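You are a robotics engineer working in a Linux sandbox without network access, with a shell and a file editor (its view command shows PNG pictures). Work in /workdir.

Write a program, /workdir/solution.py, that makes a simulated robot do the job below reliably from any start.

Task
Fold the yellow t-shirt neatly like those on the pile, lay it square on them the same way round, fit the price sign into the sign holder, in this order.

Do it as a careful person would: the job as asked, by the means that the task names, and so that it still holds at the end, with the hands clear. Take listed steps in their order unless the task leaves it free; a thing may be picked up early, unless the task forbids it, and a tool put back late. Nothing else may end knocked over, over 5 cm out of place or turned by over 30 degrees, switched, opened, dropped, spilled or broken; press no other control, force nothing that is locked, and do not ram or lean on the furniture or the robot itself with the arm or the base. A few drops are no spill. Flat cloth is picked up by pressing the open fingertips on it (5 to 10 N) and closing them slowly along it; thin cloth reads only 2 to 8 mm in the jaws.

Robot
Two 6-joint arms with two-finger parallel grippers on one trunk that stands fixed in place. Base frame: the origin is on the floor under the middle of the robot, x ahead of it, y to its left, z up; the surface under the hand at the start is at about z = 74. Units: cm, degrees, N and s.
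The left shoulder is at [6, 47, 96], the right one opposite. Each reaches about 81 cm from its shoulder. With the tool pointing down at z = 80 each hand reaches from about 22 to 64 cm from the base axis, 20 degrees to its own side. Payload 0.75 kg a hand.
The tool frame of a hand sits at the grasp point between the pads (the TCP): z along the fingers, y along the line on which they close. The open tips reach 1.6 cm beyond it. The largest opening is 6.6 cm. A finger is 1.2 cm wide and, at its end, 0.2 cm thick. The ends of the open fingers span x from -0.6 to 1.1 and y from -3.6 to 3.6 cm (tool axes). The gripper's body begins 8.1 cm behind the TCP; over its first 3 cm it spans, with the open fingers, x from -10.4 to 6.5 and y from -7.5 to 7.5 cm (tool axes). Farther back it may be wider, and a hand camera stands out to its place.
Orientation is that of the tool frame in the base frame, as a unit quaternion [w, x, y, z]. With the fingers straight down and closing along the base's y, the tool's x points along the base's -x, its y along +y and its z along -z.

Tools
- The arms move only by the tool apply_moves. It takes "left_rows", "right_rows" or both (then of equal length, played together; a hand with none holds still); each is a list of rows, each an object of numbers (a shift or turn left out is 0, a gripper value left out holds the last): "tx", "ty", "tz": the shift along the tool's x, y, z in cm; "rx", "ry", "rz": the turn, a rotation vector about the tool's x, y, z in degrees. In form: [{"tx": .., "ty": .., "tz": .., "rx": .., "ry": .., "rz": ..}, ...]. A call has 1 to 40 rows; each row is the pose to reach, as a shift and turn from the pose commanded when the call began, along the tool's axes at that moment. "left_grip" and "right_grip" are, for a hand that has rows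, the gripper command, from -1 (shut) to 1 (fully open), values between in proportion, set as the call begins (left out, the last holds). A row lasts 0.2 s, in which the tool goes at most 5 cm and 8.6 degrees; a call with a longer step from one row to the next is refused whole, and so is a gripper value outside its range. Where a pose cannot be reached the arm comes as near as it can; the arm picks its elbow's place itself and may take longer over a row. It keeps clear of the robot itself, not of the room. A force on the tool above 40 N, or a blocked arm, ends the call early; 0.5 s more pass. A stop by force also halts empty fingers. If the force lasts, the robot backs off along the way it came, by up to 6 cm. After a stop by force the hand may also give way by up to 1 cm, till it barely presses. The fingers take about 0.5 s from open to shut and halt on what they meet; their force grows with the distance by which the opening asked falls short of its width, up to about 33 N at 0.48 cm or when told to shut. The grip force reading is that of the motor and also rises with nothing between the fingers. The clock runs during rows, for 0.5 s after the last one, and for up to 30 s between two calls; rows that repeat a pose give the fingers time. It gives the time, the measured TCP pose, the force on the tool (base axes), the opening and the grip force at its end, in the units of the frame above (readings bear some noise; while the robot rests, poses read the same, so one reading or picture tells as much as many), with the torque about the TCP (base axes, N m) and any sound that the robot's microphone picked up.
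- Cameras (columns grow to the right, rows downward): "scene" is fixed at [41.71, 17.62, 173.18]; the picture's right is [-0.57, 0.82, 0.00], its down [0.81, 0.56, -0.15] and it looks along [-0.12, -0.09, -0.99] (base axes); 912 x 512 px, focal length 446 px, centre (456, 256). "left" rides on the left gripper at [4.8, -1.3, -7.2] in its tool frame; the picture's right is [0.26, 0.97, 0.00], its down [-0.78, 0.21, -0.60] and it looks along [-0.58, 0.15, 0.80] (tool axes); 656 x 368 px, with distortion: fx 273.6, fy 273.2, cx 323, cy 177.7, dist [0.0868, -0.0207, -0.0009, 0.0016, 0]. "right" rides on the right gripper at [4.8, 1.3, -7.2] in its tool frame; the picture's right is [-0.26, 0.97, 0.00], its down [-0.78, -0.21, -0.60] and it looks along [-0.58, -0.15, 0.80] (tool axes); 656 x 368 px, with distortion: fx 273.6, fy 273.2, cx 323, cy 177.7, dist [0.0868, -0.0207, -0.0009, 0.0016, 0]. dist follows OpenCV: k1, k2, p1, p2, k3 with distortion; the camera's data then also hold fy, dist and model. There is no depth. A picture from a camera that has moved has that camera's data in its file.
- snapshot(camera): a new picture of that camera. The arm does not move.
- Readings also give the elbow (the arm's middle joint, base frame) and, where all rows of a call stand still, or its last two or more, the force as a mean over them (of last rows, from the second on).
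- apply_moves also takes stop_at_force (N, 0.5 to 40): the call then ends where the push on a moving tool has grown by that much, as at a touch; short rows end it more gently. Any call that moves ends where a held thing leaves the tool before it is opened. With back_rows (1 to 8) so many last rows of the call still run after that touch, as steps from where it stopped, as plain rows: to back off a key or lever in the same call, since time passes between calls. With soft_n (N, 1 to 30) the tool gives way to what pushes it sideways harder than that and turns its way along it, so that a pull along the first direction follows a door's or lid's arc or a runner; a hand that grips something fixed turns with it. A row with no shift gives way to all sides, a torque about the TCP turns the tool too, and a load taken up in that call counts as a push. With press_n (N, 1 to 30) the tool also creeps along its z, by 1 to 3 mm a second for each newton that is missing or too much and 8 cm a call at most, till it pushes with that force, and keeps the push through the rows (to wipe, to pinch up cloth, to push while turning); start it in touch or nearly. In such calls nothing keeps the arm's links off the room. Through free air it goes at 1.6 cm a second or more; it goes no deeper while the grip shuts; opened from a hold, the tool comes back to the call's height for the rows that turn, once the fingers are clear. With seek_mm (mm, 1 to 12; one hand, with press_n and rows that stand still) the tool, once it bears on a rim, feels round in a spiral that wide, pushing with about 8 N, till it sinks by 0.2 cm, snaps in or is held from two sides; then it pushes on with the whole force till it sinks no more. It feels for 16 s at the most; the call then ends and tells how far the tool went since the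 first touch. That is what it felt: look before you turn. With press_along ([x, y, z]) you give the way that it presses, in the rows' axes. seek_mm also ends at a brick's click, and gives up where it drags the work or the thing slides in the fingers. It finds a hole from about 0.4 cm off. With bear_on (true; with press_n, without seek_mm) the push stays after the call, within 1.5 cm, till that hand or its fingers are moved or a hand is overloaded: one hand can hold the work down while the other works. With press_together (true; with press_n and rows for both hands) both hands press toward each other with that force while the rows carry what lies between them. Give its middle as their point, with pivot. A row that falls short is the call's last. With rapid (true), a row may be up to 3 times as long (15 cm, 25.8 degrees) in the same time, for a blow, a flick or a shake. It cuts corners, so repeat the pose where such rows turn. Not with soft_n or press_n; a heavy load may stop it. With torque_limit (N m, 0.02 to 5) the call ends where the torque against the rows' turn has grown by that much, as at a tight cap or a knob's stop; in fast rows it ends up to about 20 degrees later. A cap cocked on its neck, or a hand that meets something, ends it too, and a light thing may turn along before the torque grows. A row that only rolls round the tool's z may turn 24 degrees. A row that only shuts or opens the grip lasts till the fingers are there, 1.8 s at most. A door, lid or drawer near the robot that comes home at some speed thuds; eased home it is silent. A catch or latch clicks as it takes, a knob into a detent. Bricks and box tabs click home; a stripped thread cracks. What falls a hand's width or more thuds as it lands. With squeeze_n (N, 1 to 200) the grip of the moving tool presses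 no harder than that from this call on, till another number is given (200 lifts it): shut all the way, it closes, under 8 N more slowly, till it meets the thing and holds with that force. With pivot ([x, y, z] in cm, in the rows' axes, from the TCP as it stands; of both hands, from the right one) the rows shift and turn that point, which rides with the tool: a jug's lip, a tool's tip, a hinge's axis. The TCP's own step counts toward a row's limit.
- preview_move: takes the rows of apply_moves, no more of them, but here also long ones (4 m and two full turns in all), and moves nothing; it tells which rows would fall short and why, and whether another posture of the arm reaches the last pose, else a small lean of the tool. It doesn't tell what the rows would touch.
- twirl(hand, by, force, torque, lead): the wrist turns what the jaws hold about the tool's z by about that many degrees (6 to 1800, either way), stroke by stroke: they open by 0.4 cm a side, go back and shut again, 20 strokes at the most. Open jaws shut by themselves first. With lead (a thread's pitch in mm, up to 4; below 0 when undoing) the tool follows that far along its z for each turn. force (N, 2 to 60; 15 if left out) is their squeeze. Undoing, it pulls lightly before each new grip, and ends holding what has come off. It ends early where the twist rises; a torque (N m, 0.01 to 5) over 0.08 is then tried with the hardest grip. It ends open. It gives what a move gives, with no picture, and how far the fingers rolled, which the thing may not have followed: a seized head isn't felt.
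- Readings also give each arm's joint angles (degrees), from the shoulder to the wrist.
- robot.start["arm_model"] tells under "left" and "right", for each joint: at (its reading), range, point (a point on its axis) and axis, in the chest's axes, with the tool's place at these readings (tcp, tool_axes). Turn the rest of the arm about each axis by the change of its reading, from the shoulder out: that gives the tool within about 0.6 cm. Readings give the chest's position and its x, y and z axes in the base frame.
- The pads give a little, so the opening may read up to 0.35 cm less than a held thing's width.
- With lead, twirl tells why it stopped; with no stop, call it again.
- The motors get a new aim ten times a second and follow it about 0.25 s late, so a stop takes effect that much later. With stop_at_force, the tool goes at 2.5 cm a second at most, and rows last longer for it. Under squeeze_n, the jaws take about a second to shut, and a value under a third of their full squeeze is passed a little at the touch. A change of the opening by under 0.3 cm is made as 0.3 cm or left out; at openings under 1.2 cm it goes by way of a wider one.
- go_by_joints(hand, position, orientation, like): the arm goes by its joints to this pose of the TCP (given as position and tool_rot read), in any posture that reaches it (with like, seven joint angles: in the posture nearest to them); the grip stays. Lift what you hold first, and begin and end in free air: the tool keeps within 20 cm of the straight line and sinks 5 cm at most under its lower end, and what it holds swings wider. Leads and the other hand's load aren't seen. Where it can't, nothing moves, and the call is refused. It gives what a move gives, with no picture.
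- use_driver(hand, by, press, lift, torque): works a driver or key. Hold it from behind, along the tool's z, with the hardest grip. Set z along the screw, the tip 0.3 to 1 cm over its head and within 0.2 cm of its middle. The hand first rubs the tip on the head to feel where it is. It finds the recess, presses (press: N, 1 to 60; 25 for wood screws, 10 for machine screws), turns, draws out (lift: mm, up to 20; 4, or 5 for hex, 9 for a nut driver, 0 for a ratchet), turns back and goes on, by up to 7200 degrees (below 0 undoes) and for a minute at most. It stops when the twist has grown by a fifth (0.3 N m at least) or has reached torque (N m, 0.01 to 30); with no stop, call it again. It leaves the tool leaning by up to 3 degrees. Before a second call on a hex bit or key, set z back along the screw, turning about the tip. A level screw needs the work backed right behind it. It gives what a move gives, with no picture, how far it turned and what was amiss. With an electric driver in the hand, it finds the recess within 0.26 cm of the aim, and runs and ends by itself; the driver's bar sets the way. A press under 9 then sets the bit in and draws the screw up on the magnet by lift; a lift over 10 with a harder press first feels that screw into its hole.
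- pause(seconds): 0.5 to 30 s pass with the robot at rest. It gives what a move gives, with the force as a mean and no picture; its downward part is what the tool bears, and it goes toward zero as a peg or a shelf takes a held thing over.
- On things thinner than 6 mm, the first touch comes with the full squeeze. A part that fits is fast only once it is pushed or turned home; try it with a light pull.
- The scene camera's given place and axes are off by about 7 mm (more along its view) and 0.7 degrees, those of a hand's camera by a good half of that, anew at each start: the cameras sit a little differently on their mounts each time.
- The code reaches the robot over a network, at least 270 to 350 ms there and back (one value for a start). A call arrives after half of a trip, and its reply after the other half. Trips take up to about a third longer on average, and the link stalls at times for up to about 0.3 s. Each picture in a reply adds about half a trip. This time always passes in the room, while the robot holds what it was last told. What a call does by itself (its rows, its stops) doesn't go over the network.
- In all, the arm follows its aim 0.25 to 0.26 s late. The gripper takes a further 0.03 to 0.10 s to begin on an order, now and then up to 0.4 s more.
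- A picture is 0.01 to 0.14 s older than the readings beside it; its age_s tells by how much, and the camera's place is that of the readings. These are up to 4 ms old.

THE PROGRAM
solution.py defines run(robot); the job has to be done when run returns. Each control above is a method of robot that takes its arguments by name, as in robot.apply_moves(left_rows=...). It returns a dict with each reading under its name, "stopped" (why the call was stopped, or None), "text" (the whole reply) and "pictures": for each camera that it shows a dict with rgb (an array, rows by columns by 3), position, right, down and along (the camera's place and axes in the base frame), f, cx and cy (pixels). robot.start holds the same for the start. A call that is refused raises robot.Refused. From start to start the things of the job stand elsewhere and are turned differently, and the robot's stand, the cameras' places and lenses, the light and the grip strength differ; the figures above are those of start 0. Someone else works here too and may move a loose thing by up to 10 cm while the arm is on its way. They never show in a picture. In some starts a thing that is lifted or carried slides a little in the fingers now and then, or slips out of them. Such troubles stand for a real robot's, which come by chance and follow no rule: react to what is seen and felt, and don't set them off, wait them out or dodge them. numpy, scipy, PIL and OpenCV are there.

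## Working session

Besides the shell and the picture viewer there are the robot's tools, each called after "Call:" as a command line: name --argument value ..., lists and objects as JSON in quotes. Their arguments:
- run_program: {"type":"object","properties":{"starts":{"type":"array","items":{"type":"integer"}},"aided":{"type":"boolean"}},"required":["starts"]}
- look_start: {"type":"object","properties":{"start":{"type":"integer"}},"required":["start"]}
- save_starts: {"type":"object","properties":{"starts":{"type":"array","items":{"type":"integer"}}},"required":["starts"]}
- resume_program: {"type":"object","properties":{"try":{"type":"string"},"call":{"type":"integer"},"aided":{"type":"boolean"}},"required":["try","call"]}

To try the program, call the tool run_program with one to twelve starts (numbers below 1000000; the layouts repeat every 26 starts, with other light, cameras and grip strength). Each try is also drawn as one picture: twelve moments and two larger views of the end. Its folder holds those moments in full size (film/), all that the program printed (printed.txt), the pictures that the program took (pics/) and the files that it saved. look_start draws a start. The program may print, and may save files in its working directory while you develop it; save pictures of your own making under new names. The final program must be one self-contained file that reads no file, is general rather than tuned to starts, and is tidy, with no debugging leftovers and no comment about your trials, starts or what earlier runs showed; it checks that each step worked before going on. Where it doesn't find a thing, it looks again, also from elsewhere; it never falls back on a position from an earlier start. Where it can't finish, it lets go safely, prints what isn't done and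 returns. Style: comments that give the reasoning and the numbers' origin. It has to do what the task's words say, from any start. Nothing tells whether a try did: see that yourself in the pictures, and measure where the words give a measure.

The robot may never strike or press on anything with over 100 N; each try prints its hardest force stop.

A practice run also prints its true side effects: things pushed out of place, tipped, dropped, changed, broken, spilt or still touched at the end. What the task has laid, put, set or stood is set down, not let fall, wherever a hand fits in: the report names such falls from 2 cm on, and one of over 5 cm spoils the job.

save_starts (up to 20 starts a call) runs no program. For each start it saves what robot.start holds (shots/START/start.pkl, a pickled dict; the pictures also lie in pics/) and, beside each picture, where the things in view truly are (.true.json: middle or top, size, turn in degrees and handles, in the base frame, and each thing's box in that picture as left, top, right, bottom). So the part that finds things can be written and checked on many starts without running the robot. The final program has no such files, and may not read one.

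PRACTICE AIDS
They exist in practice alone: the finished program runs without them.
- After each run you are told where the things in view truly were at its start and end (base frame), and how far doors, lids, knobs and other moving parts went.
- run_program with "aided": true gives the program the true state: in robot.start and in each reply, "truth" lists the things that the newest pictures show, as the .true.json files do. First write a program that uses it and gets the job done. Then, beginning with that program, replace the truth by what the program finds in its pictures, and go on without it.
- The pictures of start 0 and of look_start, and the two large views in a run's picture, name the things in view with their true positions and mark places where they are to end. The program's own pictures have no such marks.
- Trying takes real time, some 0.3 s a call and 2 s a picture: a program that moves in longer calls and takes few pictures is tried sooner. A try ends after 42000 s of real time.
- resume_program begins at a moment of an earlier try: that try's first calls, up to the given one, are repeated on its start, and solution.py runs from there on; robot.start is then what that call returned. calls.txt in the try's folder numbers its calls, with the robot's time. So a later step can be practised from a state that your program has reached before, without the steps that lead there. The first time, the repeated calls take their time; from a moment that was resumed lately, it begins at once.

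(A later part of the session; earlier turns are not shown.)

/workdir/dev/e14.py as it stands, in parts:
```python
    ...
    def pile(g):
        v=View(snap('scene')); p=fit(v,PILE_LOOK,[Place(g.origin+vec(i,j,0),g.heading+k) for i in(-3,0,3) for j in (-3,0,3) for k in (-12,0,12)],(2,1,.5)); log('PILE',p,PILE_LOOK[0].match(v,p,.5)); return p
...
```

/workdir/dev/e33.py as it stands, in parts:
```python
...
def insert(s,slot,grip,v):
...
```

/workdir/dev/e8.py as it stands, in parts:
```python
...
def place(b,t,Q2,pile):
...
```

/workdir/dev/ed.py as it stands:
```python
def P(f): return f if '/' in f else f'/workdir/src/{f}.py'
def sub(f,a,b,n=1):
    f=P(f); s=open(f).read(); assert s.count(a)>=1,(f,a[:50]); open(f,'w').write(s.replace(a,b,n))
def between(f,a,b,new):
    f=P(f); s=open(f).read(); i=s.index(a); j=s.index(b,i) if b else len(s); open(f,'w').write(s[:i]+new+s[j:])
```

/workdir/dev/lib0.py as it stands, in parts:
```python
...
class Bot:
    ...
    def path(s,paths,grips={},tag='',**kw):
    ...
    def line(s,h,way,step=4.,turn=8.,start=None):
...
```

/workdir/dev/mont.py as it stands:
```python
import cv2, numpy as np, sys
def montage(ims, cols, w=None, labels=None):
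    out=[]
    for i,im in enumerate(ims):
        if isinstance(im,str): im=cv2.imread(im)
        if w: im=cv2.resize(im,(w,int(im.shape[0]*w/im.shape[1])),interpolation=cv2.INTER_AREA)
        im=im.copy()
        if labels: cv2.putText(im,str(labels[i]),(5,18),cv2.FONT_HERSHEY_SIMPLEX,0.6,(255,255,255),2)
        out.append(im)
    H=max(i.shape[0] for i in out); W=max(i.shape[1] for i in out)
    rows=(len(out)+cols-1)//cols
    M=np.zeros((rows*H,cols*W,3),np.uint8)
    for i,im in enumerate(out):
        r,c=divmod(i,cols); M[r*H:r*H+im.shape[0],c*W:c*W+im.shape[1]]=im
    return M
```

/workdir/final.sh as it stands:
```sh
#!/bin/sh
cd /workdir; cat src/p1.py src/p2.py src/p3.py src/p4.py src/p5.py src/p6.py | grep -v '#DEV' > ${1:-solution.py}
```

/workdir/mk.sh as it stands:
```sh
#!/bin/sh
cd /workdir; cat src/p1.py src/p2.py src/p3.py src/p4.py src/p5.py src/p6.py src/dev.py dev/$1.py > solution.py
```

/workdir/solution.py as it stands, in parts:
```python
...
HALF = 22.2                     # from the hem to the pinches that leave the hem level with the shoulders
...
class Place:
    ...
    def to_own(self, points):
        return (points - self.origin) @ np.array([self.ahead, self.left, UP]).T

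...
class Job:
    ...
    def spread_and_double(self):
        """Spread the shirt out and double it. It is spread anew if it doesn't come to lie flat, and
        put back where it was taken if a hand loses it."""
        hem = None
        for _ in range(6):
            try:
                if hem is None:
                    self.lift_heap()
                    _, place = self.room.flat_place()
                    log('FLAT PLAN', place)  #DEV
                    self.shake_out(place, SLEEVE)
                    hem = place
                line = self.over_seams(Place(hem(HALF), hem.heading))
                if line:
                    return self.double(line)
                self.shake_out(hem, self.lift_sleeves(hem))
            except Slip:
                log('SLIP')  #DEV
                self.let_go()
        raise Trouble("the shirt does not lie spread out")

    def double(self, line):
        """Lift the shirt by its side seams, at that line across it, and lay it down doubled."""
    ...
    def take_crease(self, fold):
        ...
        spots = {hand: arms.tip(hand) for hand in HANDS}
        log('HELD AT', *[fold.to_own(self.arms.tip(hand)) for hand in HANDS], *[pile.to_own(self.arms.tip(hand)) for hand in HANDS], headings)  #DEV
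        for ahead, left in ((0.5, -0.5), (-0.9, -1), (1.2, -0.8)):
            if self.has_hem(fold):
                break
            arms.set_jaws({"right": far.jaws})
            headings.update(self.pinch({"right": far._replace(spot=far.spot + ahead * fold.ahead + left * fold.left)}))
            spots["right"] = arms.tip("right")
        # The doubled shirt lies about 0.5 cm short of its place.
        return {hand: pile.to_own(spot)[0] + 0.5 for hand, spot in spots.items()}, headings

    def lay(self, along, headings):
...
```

View /workdir/view/a.jpg

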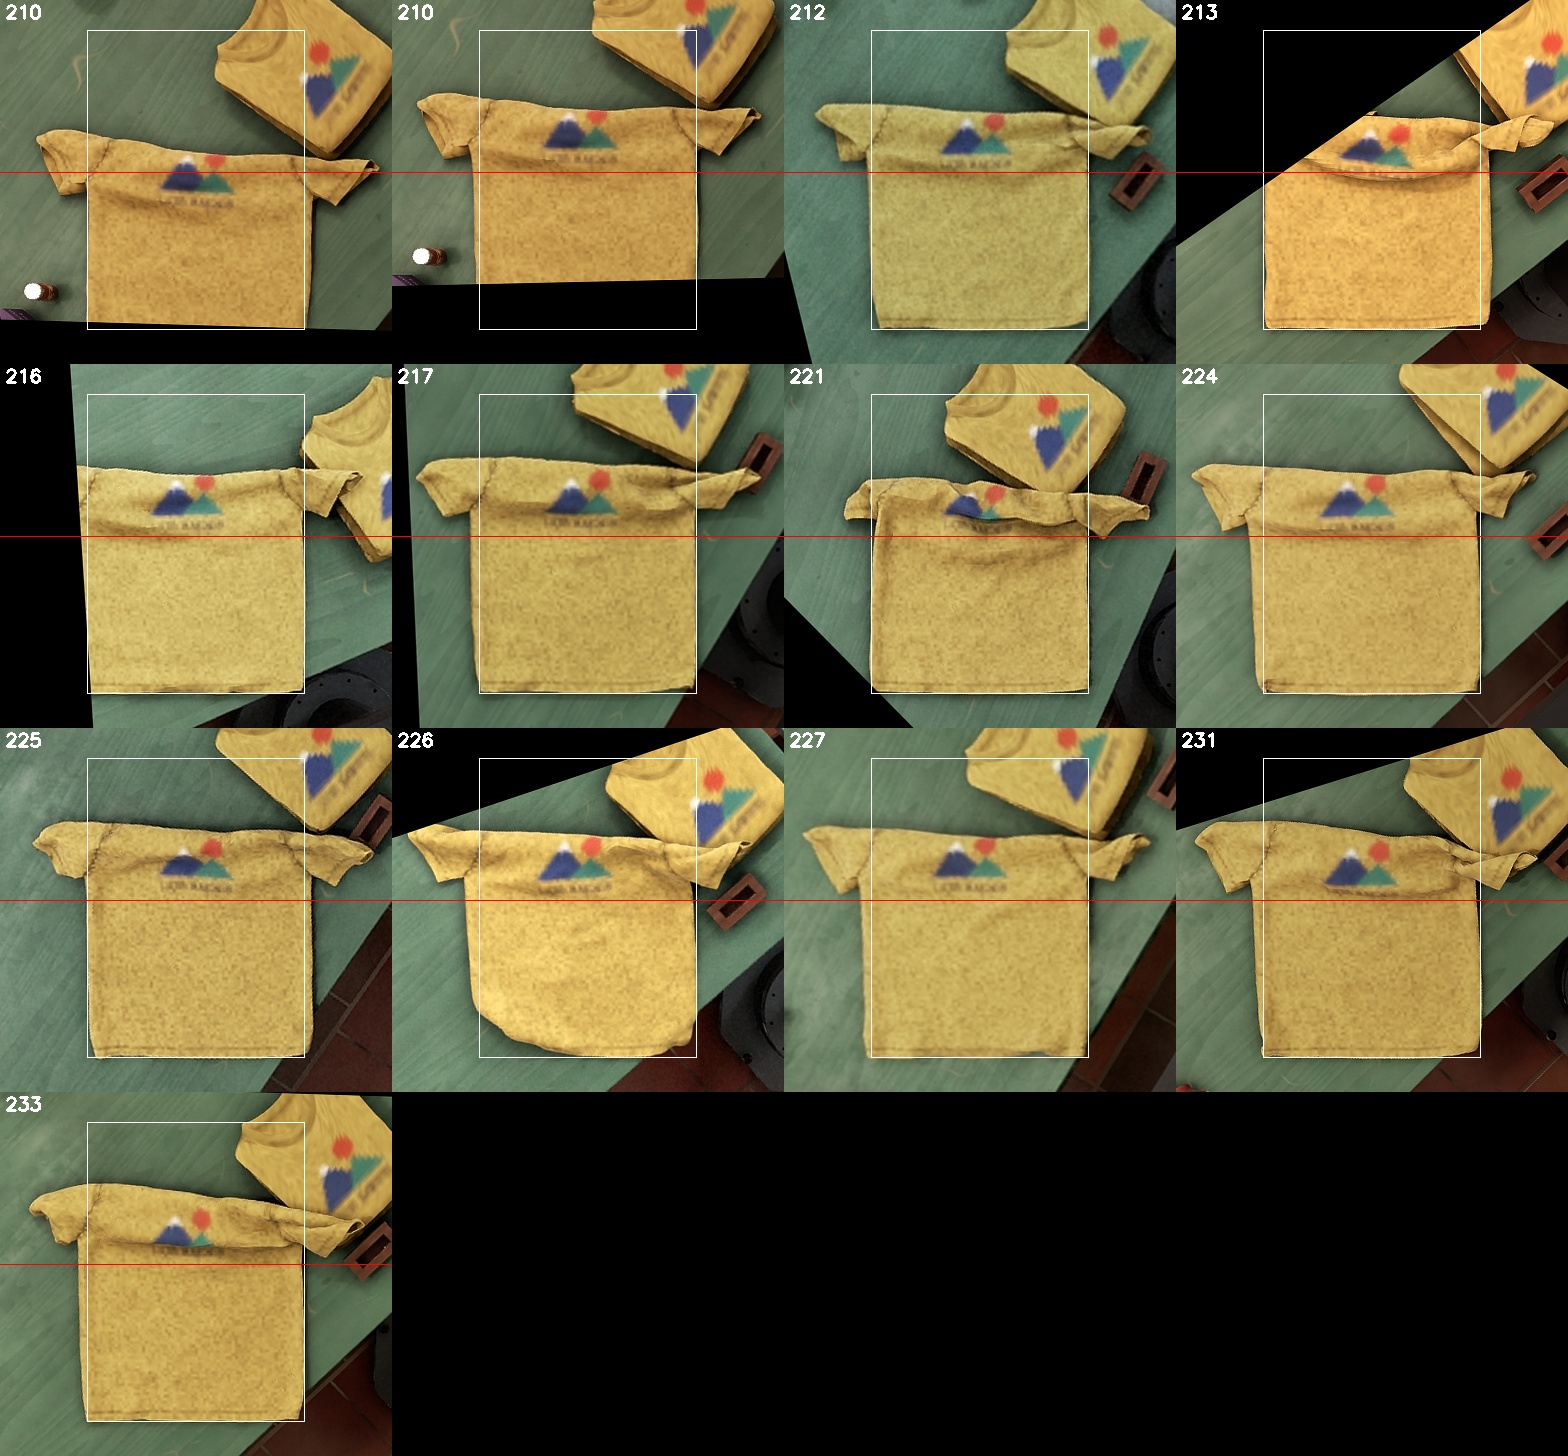

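```bash
cd /workdir && cat dev/np.py | head -40; python3 dev/np.py 046 043 2>&1 | tail -30; cat dev/sz.py | head -40; python3 dev/sz.py 046 2>&1 | tail -14
```

```text
import glob,re,sys
def nums(s): return [float(x) for x in re.findall(r'-?\d+\.?\d*',s)]
rows=[]
for f in sorted(sum([glob.glob(f'runs/{r}_*/log.txt') for r in sys.argv[1:]],[])):
    L=open(f).read().split('\n')
    for i,l in enumerate(L):
        if l.startswith('HELD AT'):
            gl=[x for x in L[:i] if x.startswith('GRIP left')]; gr=[x for x in L[:i] if x.startswith('GRIP right')]
            d=[k for k,x in enumerate(L[:i]) if x.startswith('DOUBLED PLAN')][-1]
            sl=[x for x in L[:d] if x.startswith('GRIP left')][-1]; sr=[x for x in L[:d] if x.startswith('GRIP right')][-1]
            nl=len([x for x in L[d:i] if x.startswith('GRIP left')])
            db=[x for x in L[d:i] if x.startswith('DOUBLED (')][-1]
            rel=[x for x in L[i:] if x.startswith('   REL')]
            pk=[x for x in L[i:] if x.startswith('PACKET')]
            h=nums(l.split('{')[0])+[0]*9
            print(f[5:8],f[14:-8].ljust(3),'seam %.2f %.2f'%(nums(sl)[-2],nums(sr)[-2]),'near %.2f x%d far %.2f'%(nums(gl[-1])[-2],nl,nums(gr[-1])[-2]),'at %.1f %.1f z%.1f pile %.1f %.1f'%(*h[:3],*h[6:8]),'dbl',nums(db)[6:9],nums(rel[0])[10:] if rel else '')
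            break
043 157 seam 0.34 0.31 near 0.34 x2 far 0.26 at 5.7 -8.2 z78.4 pile -8.0 -3.9 dbl [-2.51, 0.93, -0.36] [-7.7, -9.1, 12.0, -7.3, 12.6, 7.7, -10.2, 9.1, 82.6]
043 158 seam 0.23 0.29 near 0.29 x1 far 0.33 at 2.5 -8.4 z79.8 pile -9.3 -5.5 dbl [-0.22, -0.37, -4.43] [-9.6, -8.3, 8.8, -10.0, 8.8, 9.2, -12.4, 8.5, 81.6]
043 160 seam 0.34 0.31 near 0.41 x1 far 0.31 at 2.2 -8.6 z79.4 pile -8.8 -3.8 dbl [-0.16, 1.29, 4.21] [-11.0, -8.2, 8.1, -11.0, 9.4, 9.0, -10.7, 8.3, 81.3]
043 161 seam 0.27 0.21 near 0.30 x1 far 0.27 at 2.7 -8.1 z79.2 pile -9.2 -3.3 dbl [-0.61, 1.49, -1.9] [-10.4, -8.1, 8.6, -8.8, 9.4, 9.8, -11.4, 6.6, 81.9]
043 169 seam 0.34 0.30 near 0.29 x1 far 0.40 at 2.4 -8.0 z79.3 pile -9.7 -3.1 dbl [-0.58, 1.61, -2.77] [-9.5, -8.6, 10.1, -9.0, 11.0, 8.6, -10.2, 7.3, 82.1]
043 172 seam 0.29 0.35 near 0.29 x1 far 0.31 at 2.4 -8.4 z79.6 pile -8.6 -5.5 dbl [0.18, -0.54, 0.49] [-10.1, -6.9, 10.1, -6.7, 9.9, 8.1, -11.3, 8.5, 82.2]
043 173 seam 0.30 0.32 near 0.32 x1 far 0.38 at 2.7 -7.7 z79.0 pile -8.8 -5.0 dbl [-0.08, -0.58, -2.44] [-9.7, -8.0, 9.3, -8.2, 9.2, 11.4, -11.6, 8.8, 82.3]
043 174 seam 0.29 0.20 near 0.16 x2 far 0.53 at 3.4 -8.2 z78.1 pile -8.9 -2.5 dbl [-0.63, 2.44, -5.29] [-8.2, -7.6, 9.0, -9.0, 11.8, 9.4, -10.1, 6.4, 82.2]
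043 175 seam 0.32 0.21 near 0.29 x1 far 0.36 at 1.8 -8.5 z79.3 pile -9.5 -3.3 dbl [0.19, 1.9, -3.72] [-9.8, -8.4, 7.5, -9.7, 8.6, 8.8, -12.8, 9.2, 81.8]
043 180 seam 0.26 0.30 near 0.20 x1 far 0.40 at 2.4 -8.2 z79.1 pile -9.5 -2.7 dbl [-0.83, 2.01, 1.53] [-9.0, -6.8, 10.1, -8.1, 13.7, 6.4, -9.0, 5.1, 83.4]
043 181 seam 0.32 0.28 near 0.24 x1 far 0.44 at 2.1 -7.9 z78.6 pile -9.6 -3.2 dbl [-0.36, 1.28, -1.41] 
043 199 seam 0.35 0.30 near 0.19 x1 far 0.38 at 1.8 -8.2 z78.2 pile -9.6 -3.7 dbl [-0.26, 1.11, 0.29] [-10.2, -7.3, 11.2, -5.2, 10.4, 10.0, -11.0, 7.2, 81.9]
046 210 seam 0.24 0.35 near 0.35 x1 far 0.38 at 3.0 -8.1 z79.7 pile -8.9 -4.0 dbl [-0.25, 0.83, -4.84] [-8.9, -7.8, 11.5, -8.6, 10.8, 9.5, -10.3, 7.9, 82.1]
046 212 seam 0.30 0.30 near 0.44 x1 far 0.41 at 2.6 -8.1 z79.2 pile -9.7 -2.8 dbl [-0.77, 1.92, -4.2] [-10.6, -8.2, 10.4, -9.1, 9.9, 8.4, -11.8, 7.4, 81.5]
046 213 seam 0.26 0.20 near 0.26 x3 far 0.29 at 4.1 -7.9 z79.1 pile -7.9 -5.3 dbl [-0.38, -0.58, -5.43] [-7.4, -8.7, 11.8, -8.3, 12.4, 8.5, -9.1, 6.0, 82.4]
046 216 seam 0.36 0.24 near 0.32 x1 far 0.29 at 2.9 -8.2 z78.7 pile -9.1 -3.2 dbl [-0.91, 1.57, 1.03] [-9.6, -8.4, 11.4, -6.3, 10.5, 7.9, -11.1, 8.6, 82.9]
046 217 seam 0.32 0.32 near 0.32 x1 far 0.35 at 3.1 -8.3 z78.9 pile -8.5 -3.8 dbl [-0.39, 1.18, -0.37] [-9.2, -8.4, 9.5, -8.4, 10.3, 7.5, -10.3, 7.3, 82.8]
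046 221 seam 0.27 0.31 near 0.27 x1 far 0.39 at 4.3 -8.1 z79.5 pile -10.0 -3.1 dbl [-2.27, 1.97, -10.04] [-8.9, -7.9, 11.2, -5.9, 9.2, 9.2, -12.5, 7.8, 82.2]
046 224 seam 0.30 0.23 near 0.29 x1 far 0.32 at 2.5 -8.4 z79.4 pile -9.2 -2.9 dbl [-0.74, 2.01, 2.15] [-10.0, -8.6, 9.5, -9.0, 8.5, 8.9, -12.4, 8.9, 81.9]
046 225 seam 0.32 0.34 near 0.32 x1 far 0.38 at 2.9 -7.8 z79.1 pile -9.2 -4.3 dbl [-0.61, 0.18, -3.03] [-9.8, -8.1, 9.0, -8.2, 9.4, 10.9, -11.5, 8.8, 81.6]
046 226 seam 0.29 0.19 near 0.32 x1 far 0.38 at 2.9 -8.3 z78.9 pile -9.0 -3.3 dbl [-0.77, 1.61, 0.97] [-9.9, -9.0, 8.6, -9.3, 11.6, 8.2, -10.2, 9.0, 81.7]
046 227 seam 0.30 0.30 near 0.35 x1 far 0.38 at 2.9 -8.2 z79.3 pile -9.1 -3.7 dbl [-0.59, 1.17, -2.05] [-8.7, -9.3, 10.5, -8.0, 9.9, 10.0, -11.6, 7.3, 81.8]
046 231 seam 0.27 0.30 near 0.30 x1 far 0.27 at 2.9 -8.0 z78.5 pile -9.3 -3.7 dbl [-0.77, 1.01, -2.1] [-9.6, -8.6, 8.3, -10.2, 10.2, 9.4, -11.9, 8.3, 82.4]
046 233 seam 0.27 0.30 near 0.30 x1 far 0.30 at 3.0 -8.3 z78.8 pile -8.7 -3.9 dbl [-0.29, 1.02, -2.02] [-9.8, -8.9, 10.8, -8.4, 10.2, 10.2, -10.8, 7.5, 82.3]
"""sz.py RUNS: outline sizes of the packet (and of the bare pile) from pictures"""
import sys; sys.path.insert(0,'/workdir/dev')
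from un import *
def outline(v,P,z):
    g=np.stack(np.meshgrid(np.arange(-17,17,.1),np.arange(-16,16,.1),z,indexing='ij'),-1)[:,:,0]
    m=ndimage.binary_opening(ndimage.binary_fill_holes(v.sample('cloth',P.to_base(g))>.5),iterations=3)
    lab,_=ndimage.label(m); k=np.bincount(lab[100:240,100:220].ravel())[1:].argmax()+1
    return g[lab==k][:,:2]
def line(o):
    lo,hi=o.min(0),o.max(0); R=cv2.minAreaRect(o.astype(np.float32)); a=(R[2]+45)%90-45; d=sorted(R[1])
    cut=lambda x:o[np.abs(o[:,0]-x)<.3][:,1]
    return 'near %5.1f far %4.1f right %5.1f left %4.1f | L %.1f W %.1f | rect %.1f x %.1f turn %3.0f fill %.2f |'%(lo[0],hi[0],lo[1],hi[1],*(hi-lo),d[1],d[0],a,len(o)*.01/d[0]/d[1])+' '.join('%5.1f..%4.1f'%(cut(x).min(),cut(x).max()) for x in(-7.5,0,6.5) if len(cut(x)))
if __name__=='__main__':
  for run in sys.argv[1:]:
    for d in sorted(glob.glob(f'/workdir/runs/{run}_start*'),key=lambda d:int(d.split('start')[1])):
        n=d.split('start')[1].rjust(3)
        if os.path.exists(d+'/log.txt'):
            lines,get=shots(d)
            try: P=pile_of(lines)
            except StopIteration: continue
            v=get('^STATE first') or get('^STATE laid')
        else:
            S=stages(d)
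            if 'packet' not in S: continue
            P=Place(*S['pile']); v=V(S['packet'])
            if os.environ.get('BARE'): print(run,n,'bare',line(outline(V(S['bare']),P,77)))
        if v: print(run,n,line(outline(v,P,79.5)))
046 210 near -12.6 far 11.6 right  -9.6 left 10.0 | L 24.2 W 19.6 | rect 24.2 x 19.6 turn   0 fill 0.92 | -8.8.. 9.6  -9.4.. 9.9  -9.6..10.0
046 212 near -12.0 far 11.2 right  -8.8 left 10.3 | L 23.2 W 19.1 | rect 22.8 x 19.2 turn   2 fill 0.91 | -8.1.. 9.9  -8.1..10.1  -8.7..10.3
046 213 near -11.7 far  5.9 right  -9.6 left 11.7 | L 17.6 W 21.3 | rect 21.3 x 17.3 turn   2 fill 0.90 | -8.6..10.0  -9.4..11.1
046 216 near -12.2 far 11.6 right  -9.8 left 10.3 | L 23.8 W 20.1 | rect 23.6 x 20.1 turn   2 fill 0.90 | -9.8..10.1  -9.3..10.3  -9.4..10.2
046 217 near -10.8 far 11.6 right  -9.8 left 10.1 | L 22.4 W 19.9 | rect 22.3 x 20.0 turn   1 fill 0.90 | -8.7.. 9.6  -8.9.. 9.9  -9.4..10.1
046 221 near -12.9 far 11.4 right -10.0 left 10.6 | L 24.3 W 20.6 | rect 24.2 x 20.6 turn   1 fill 0.84 | -8.8..10.4  -8.5..10.5  -9.5..10.6
046 224 near -12.9 far 10.4 right  -6.5 left 10.5 | L 23.3 W 17.0 | rect 23.2 x 16.9 turn   1 fill 0.71 | -5.8..10.4  -4.3..10.3  -3.0.. 9.9
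046 225 near -11.6 far 11.5 right  -9.5 left 11.1 | L 23.1 W 20.6 | rect 23.1 x 20.6 turn   0 fill 0.90 | -9.0.. 9.6  -9.2..10.8  -9.4..11.1
046 226 near -11.3 far 11.8 right -10.7 left  9.6 | L 23.1 W 20.3 | rect 22.6 x 20.6 turn  -2 fill 0.77 |-10.7.. 9.5 -10.4.. 9.6  -2.6.. 9.3
046 227 near -13.3 far 11.4 right  -9.9 left 10.2 | L 24.7 W 20.1 | rect 24.6 x 19.3 turn   4 fill 0.92 | -9.9.. 9.0  -9.6.. 9.5  -8.9..10.2
046 231 near -12.5 far 11.0 right -10.2 left 10.0 | L 23.5 W 20.2 | rect 23.5 x 19.4 turn   4 fill 0.79 |-10.2.. 9.0  -9.4.. 9.8  -3.1.. 9.9
046 233 near -11.3 far 11.5 right -10.0 left 10.9 | L 22.8 W 20.9 | rect 23.1 x 20.6 turn   3 fill 0.82 | -9.6.. 8.7  -9.9..10.1  -5.4..10.8
```

```bash
cd /workdir && python3 dev/pk.py 046 "210 212 213 216 217 221 224 225 226 227 231 233" "^STATE laid" 12 4 2>&1 | tail -14; cat dev/pk.py
```

```text
"""pk.py run "starts" [pattern] [scale]: bare pile and packet in the pile's frame, calibrated camera"""
import sys,glob,re,json,numpy as np,cv2; sys.path.insert(0,'/workdir/dev')
from mont import montage
src=''.join(open(f'/workdir/src/p{i}.py').read() for i in(1,2,3)); log=lambda *a:None; exec(src)
def load(f):
    p=json.load(open(f[:-4]+'.json')); p['rgb']=cv2.imread(f)[...,::-1].copy(); return p
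def nums(s): return [float(x) for x in re.findall(r'-?\d+\.?\d*(?:e[-+]?\d+)?',s)]
def shots(d):
    fs=sorted(glob.glob(d+'/pics/*_scene.png')); lines=open(d+'/log.txt').read().split('\n')
    cnt=np.cumsum([bool(re.match(r'  snap \d+ scene',l)) for l in lines]); off=len(fs)-1-cnt[-1]
    c=nums(next(l for l in lines if l.startswith('CAL'))); err=(np.array(c[1:4]),Rot.from_rotvec(c[4:7],degrees=True))
    def get(pat,k=0,dd=0):
        hits=[i for i,l in enumerate(lines) if re.search(pat,l)]
        if not hits or k>=len(hits): return None
        p=load(fs[cnt[hits[k]]+off+dd]); v=View(p,*err); v.rgb=p['rgb']; return v
    return lines,get
def rect(v,P,z,s,R=(16,16)):
    g=np.stack(np.meshgrid(np.arange(R[0],-R[0],-1/s),np.arange(R[1],-R[1],-1/s),z,indexing='ij'),-1)[:,:,0]
    uv=v.project(P.to_base(g)).astype(np.float32); im=cv2.remap(v.rgb,uv[...,0],uv[...,1],cv2.INTER_CUBIC)[...,::-1].copy()
    for m,c in((0,(255,255,255)),(2.5,(0,0,255))):
        cv2.rectangle(im,(int((R[1]-9.45-m)*s),int((R[0]-11.45-m)*s)),(int((R[1]+9.45+m)*s),int((R[0]+11.45+m)*s)),c,1)
    return im
def pile_of(lines):
    l=next(l for l in lines if l.startswith('DOUBLED PLAN')); q=nums(l); F=Place(vec(q[0],q[1],0),q[2]); return Place(vec(q[3],q[4],0),q[5]) if len(q)>3 else Place(F(11.2,-3.3),q[2])
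if __name__=='__main__':
    run=sys.argv[1]; pat=sys.argv[3] if len(sys.argv)>3 else '^STATE laid'; s=float(sys.argv[4]) if len(sys.argv)>4 else 11; L=[]
    for n in sys.argv[2].split():
        lines,get=shots(f'/workdir/runs/{run}_start{n}')
        try: P=pile_of(lines)
        except StopIteration: continue
        for p in pat.split(';'):
            v=get(p)
            if v: L.append((rect(v,P,77.5 if 'FLAT' in p else 79.8,s,(16,23 if 'DOUBLED' in p else 16)),n))
    cv2.imwrite('/workdir/view/a.jpg',montage([a for a,_ in L],int(sys.argv[5]) if len(sys.argv)>5 else 6,None,[b for _,b in L]))
```

View /workdir/view/a.jpg

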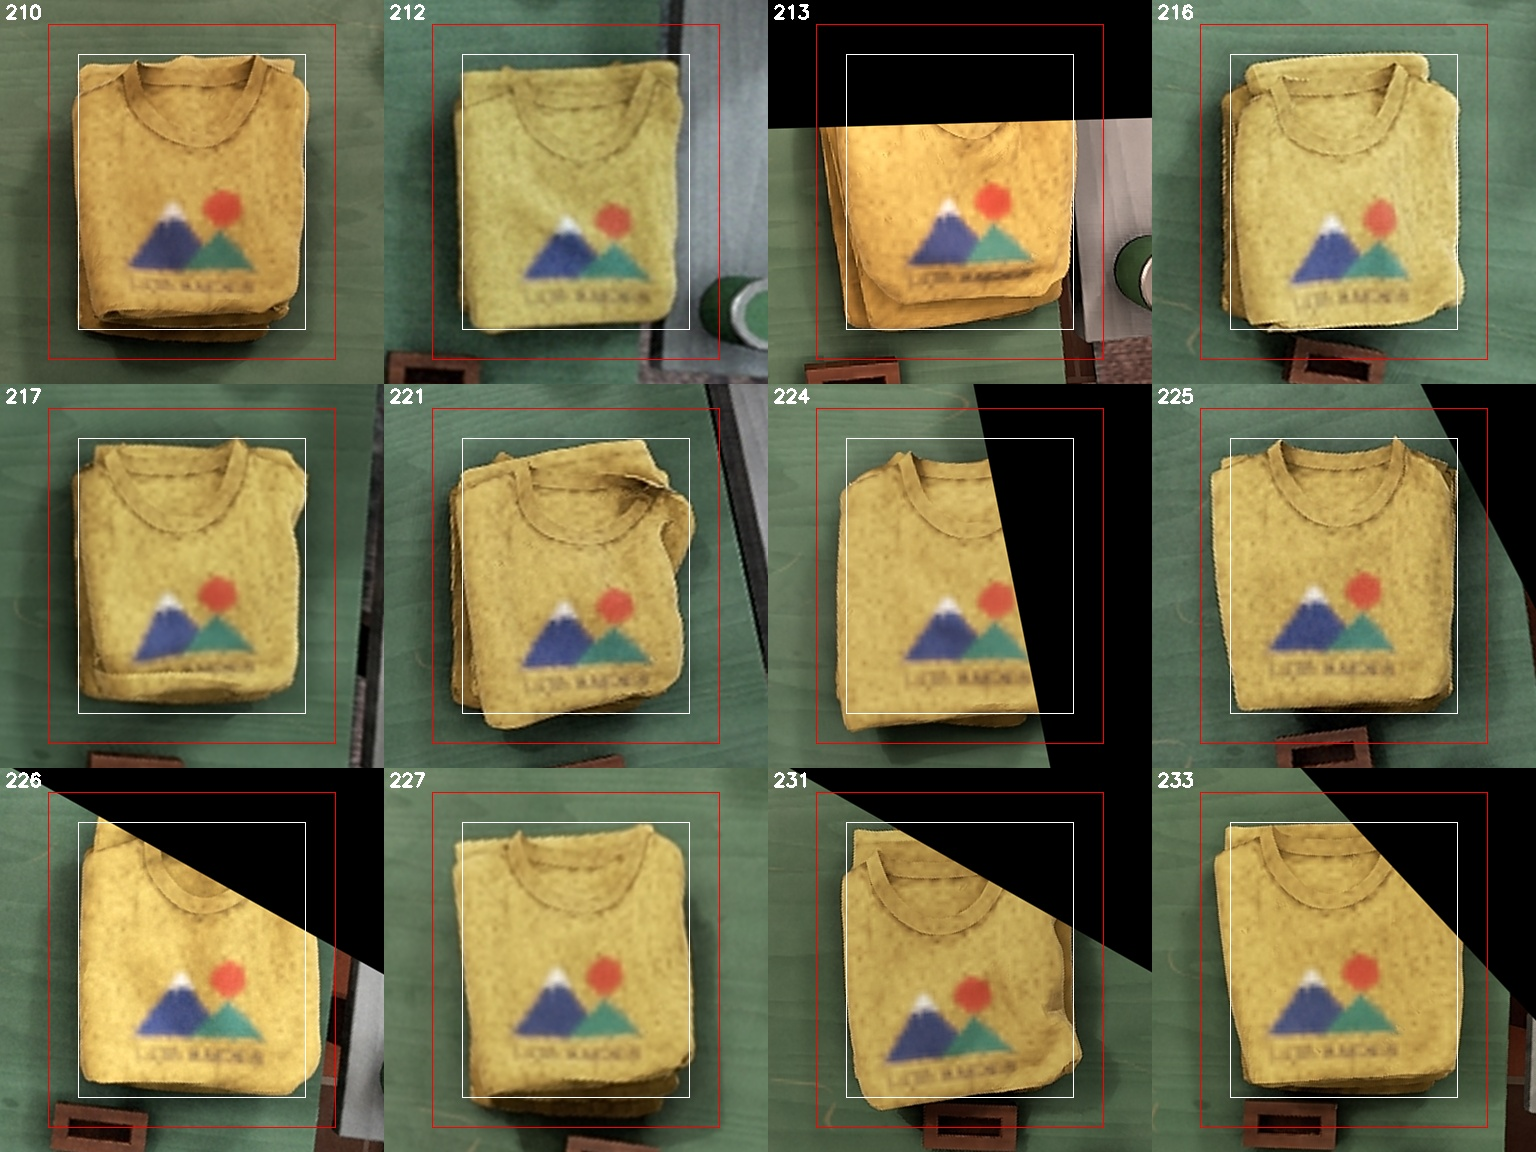

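```bash
cd /workdir && python3 - <<'E'
import sys; sys.path.insert(0,'dev')
from ed import *
sub('p5','''        # The doubled shirt lies about 0.5 cm short of its place.
        return {hand: pile.to_own(spot)[0] + 0.5 for hand, spot in spots.items()}, headings
''','''        # The packet's ends are level with the pile's when the left pinch is 8.7 cm short of its middle.
        shift = np.clip(-8.7 - pile.to_own(spots["left"])[0], -1, 0.5)
        return {hand: pile.to_own(spot)[0] + shift for hand, spot in spots.items()}, headings
''')
sub('p5','''        hem = None
        for _ in range(6):
''','''        hem = None
        for count in range(6):
''')
sub('p5','''                if line:
                    return self.double(line)
''','''                # A hem that has slid ahead by 3 cm leaves the chest bunched, which is worth another try.
                if line and (count or hem.to_own(line.origin)[0] < HALF + 3):
                    return self.double(line)
''')
E
./mk.sh e31; rm -f /tmp/mock/log.txt; timeout 550 python3 dev/mock.py 19 2>&1 | tail -12; ./final.sh; python3 dev/lint.py solution.py; wc -l solution.py; grep -n "DEV\|log(\|cheat\|peek\|inspect" solution.py
```

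```text
Not done: folding the t-shirt onto the pile; the shirt does not lie neatly folded and square on the pile.
Not done: fitting the price sign; the sign does not go into the slot.
19 ok 650.4 []
unused top set() unused methods set()
longest 141 lines 1881
1881 solution.py
448:        r, g, b = np.moveaxis(np.log(rgb + 4), -1, 0)
```

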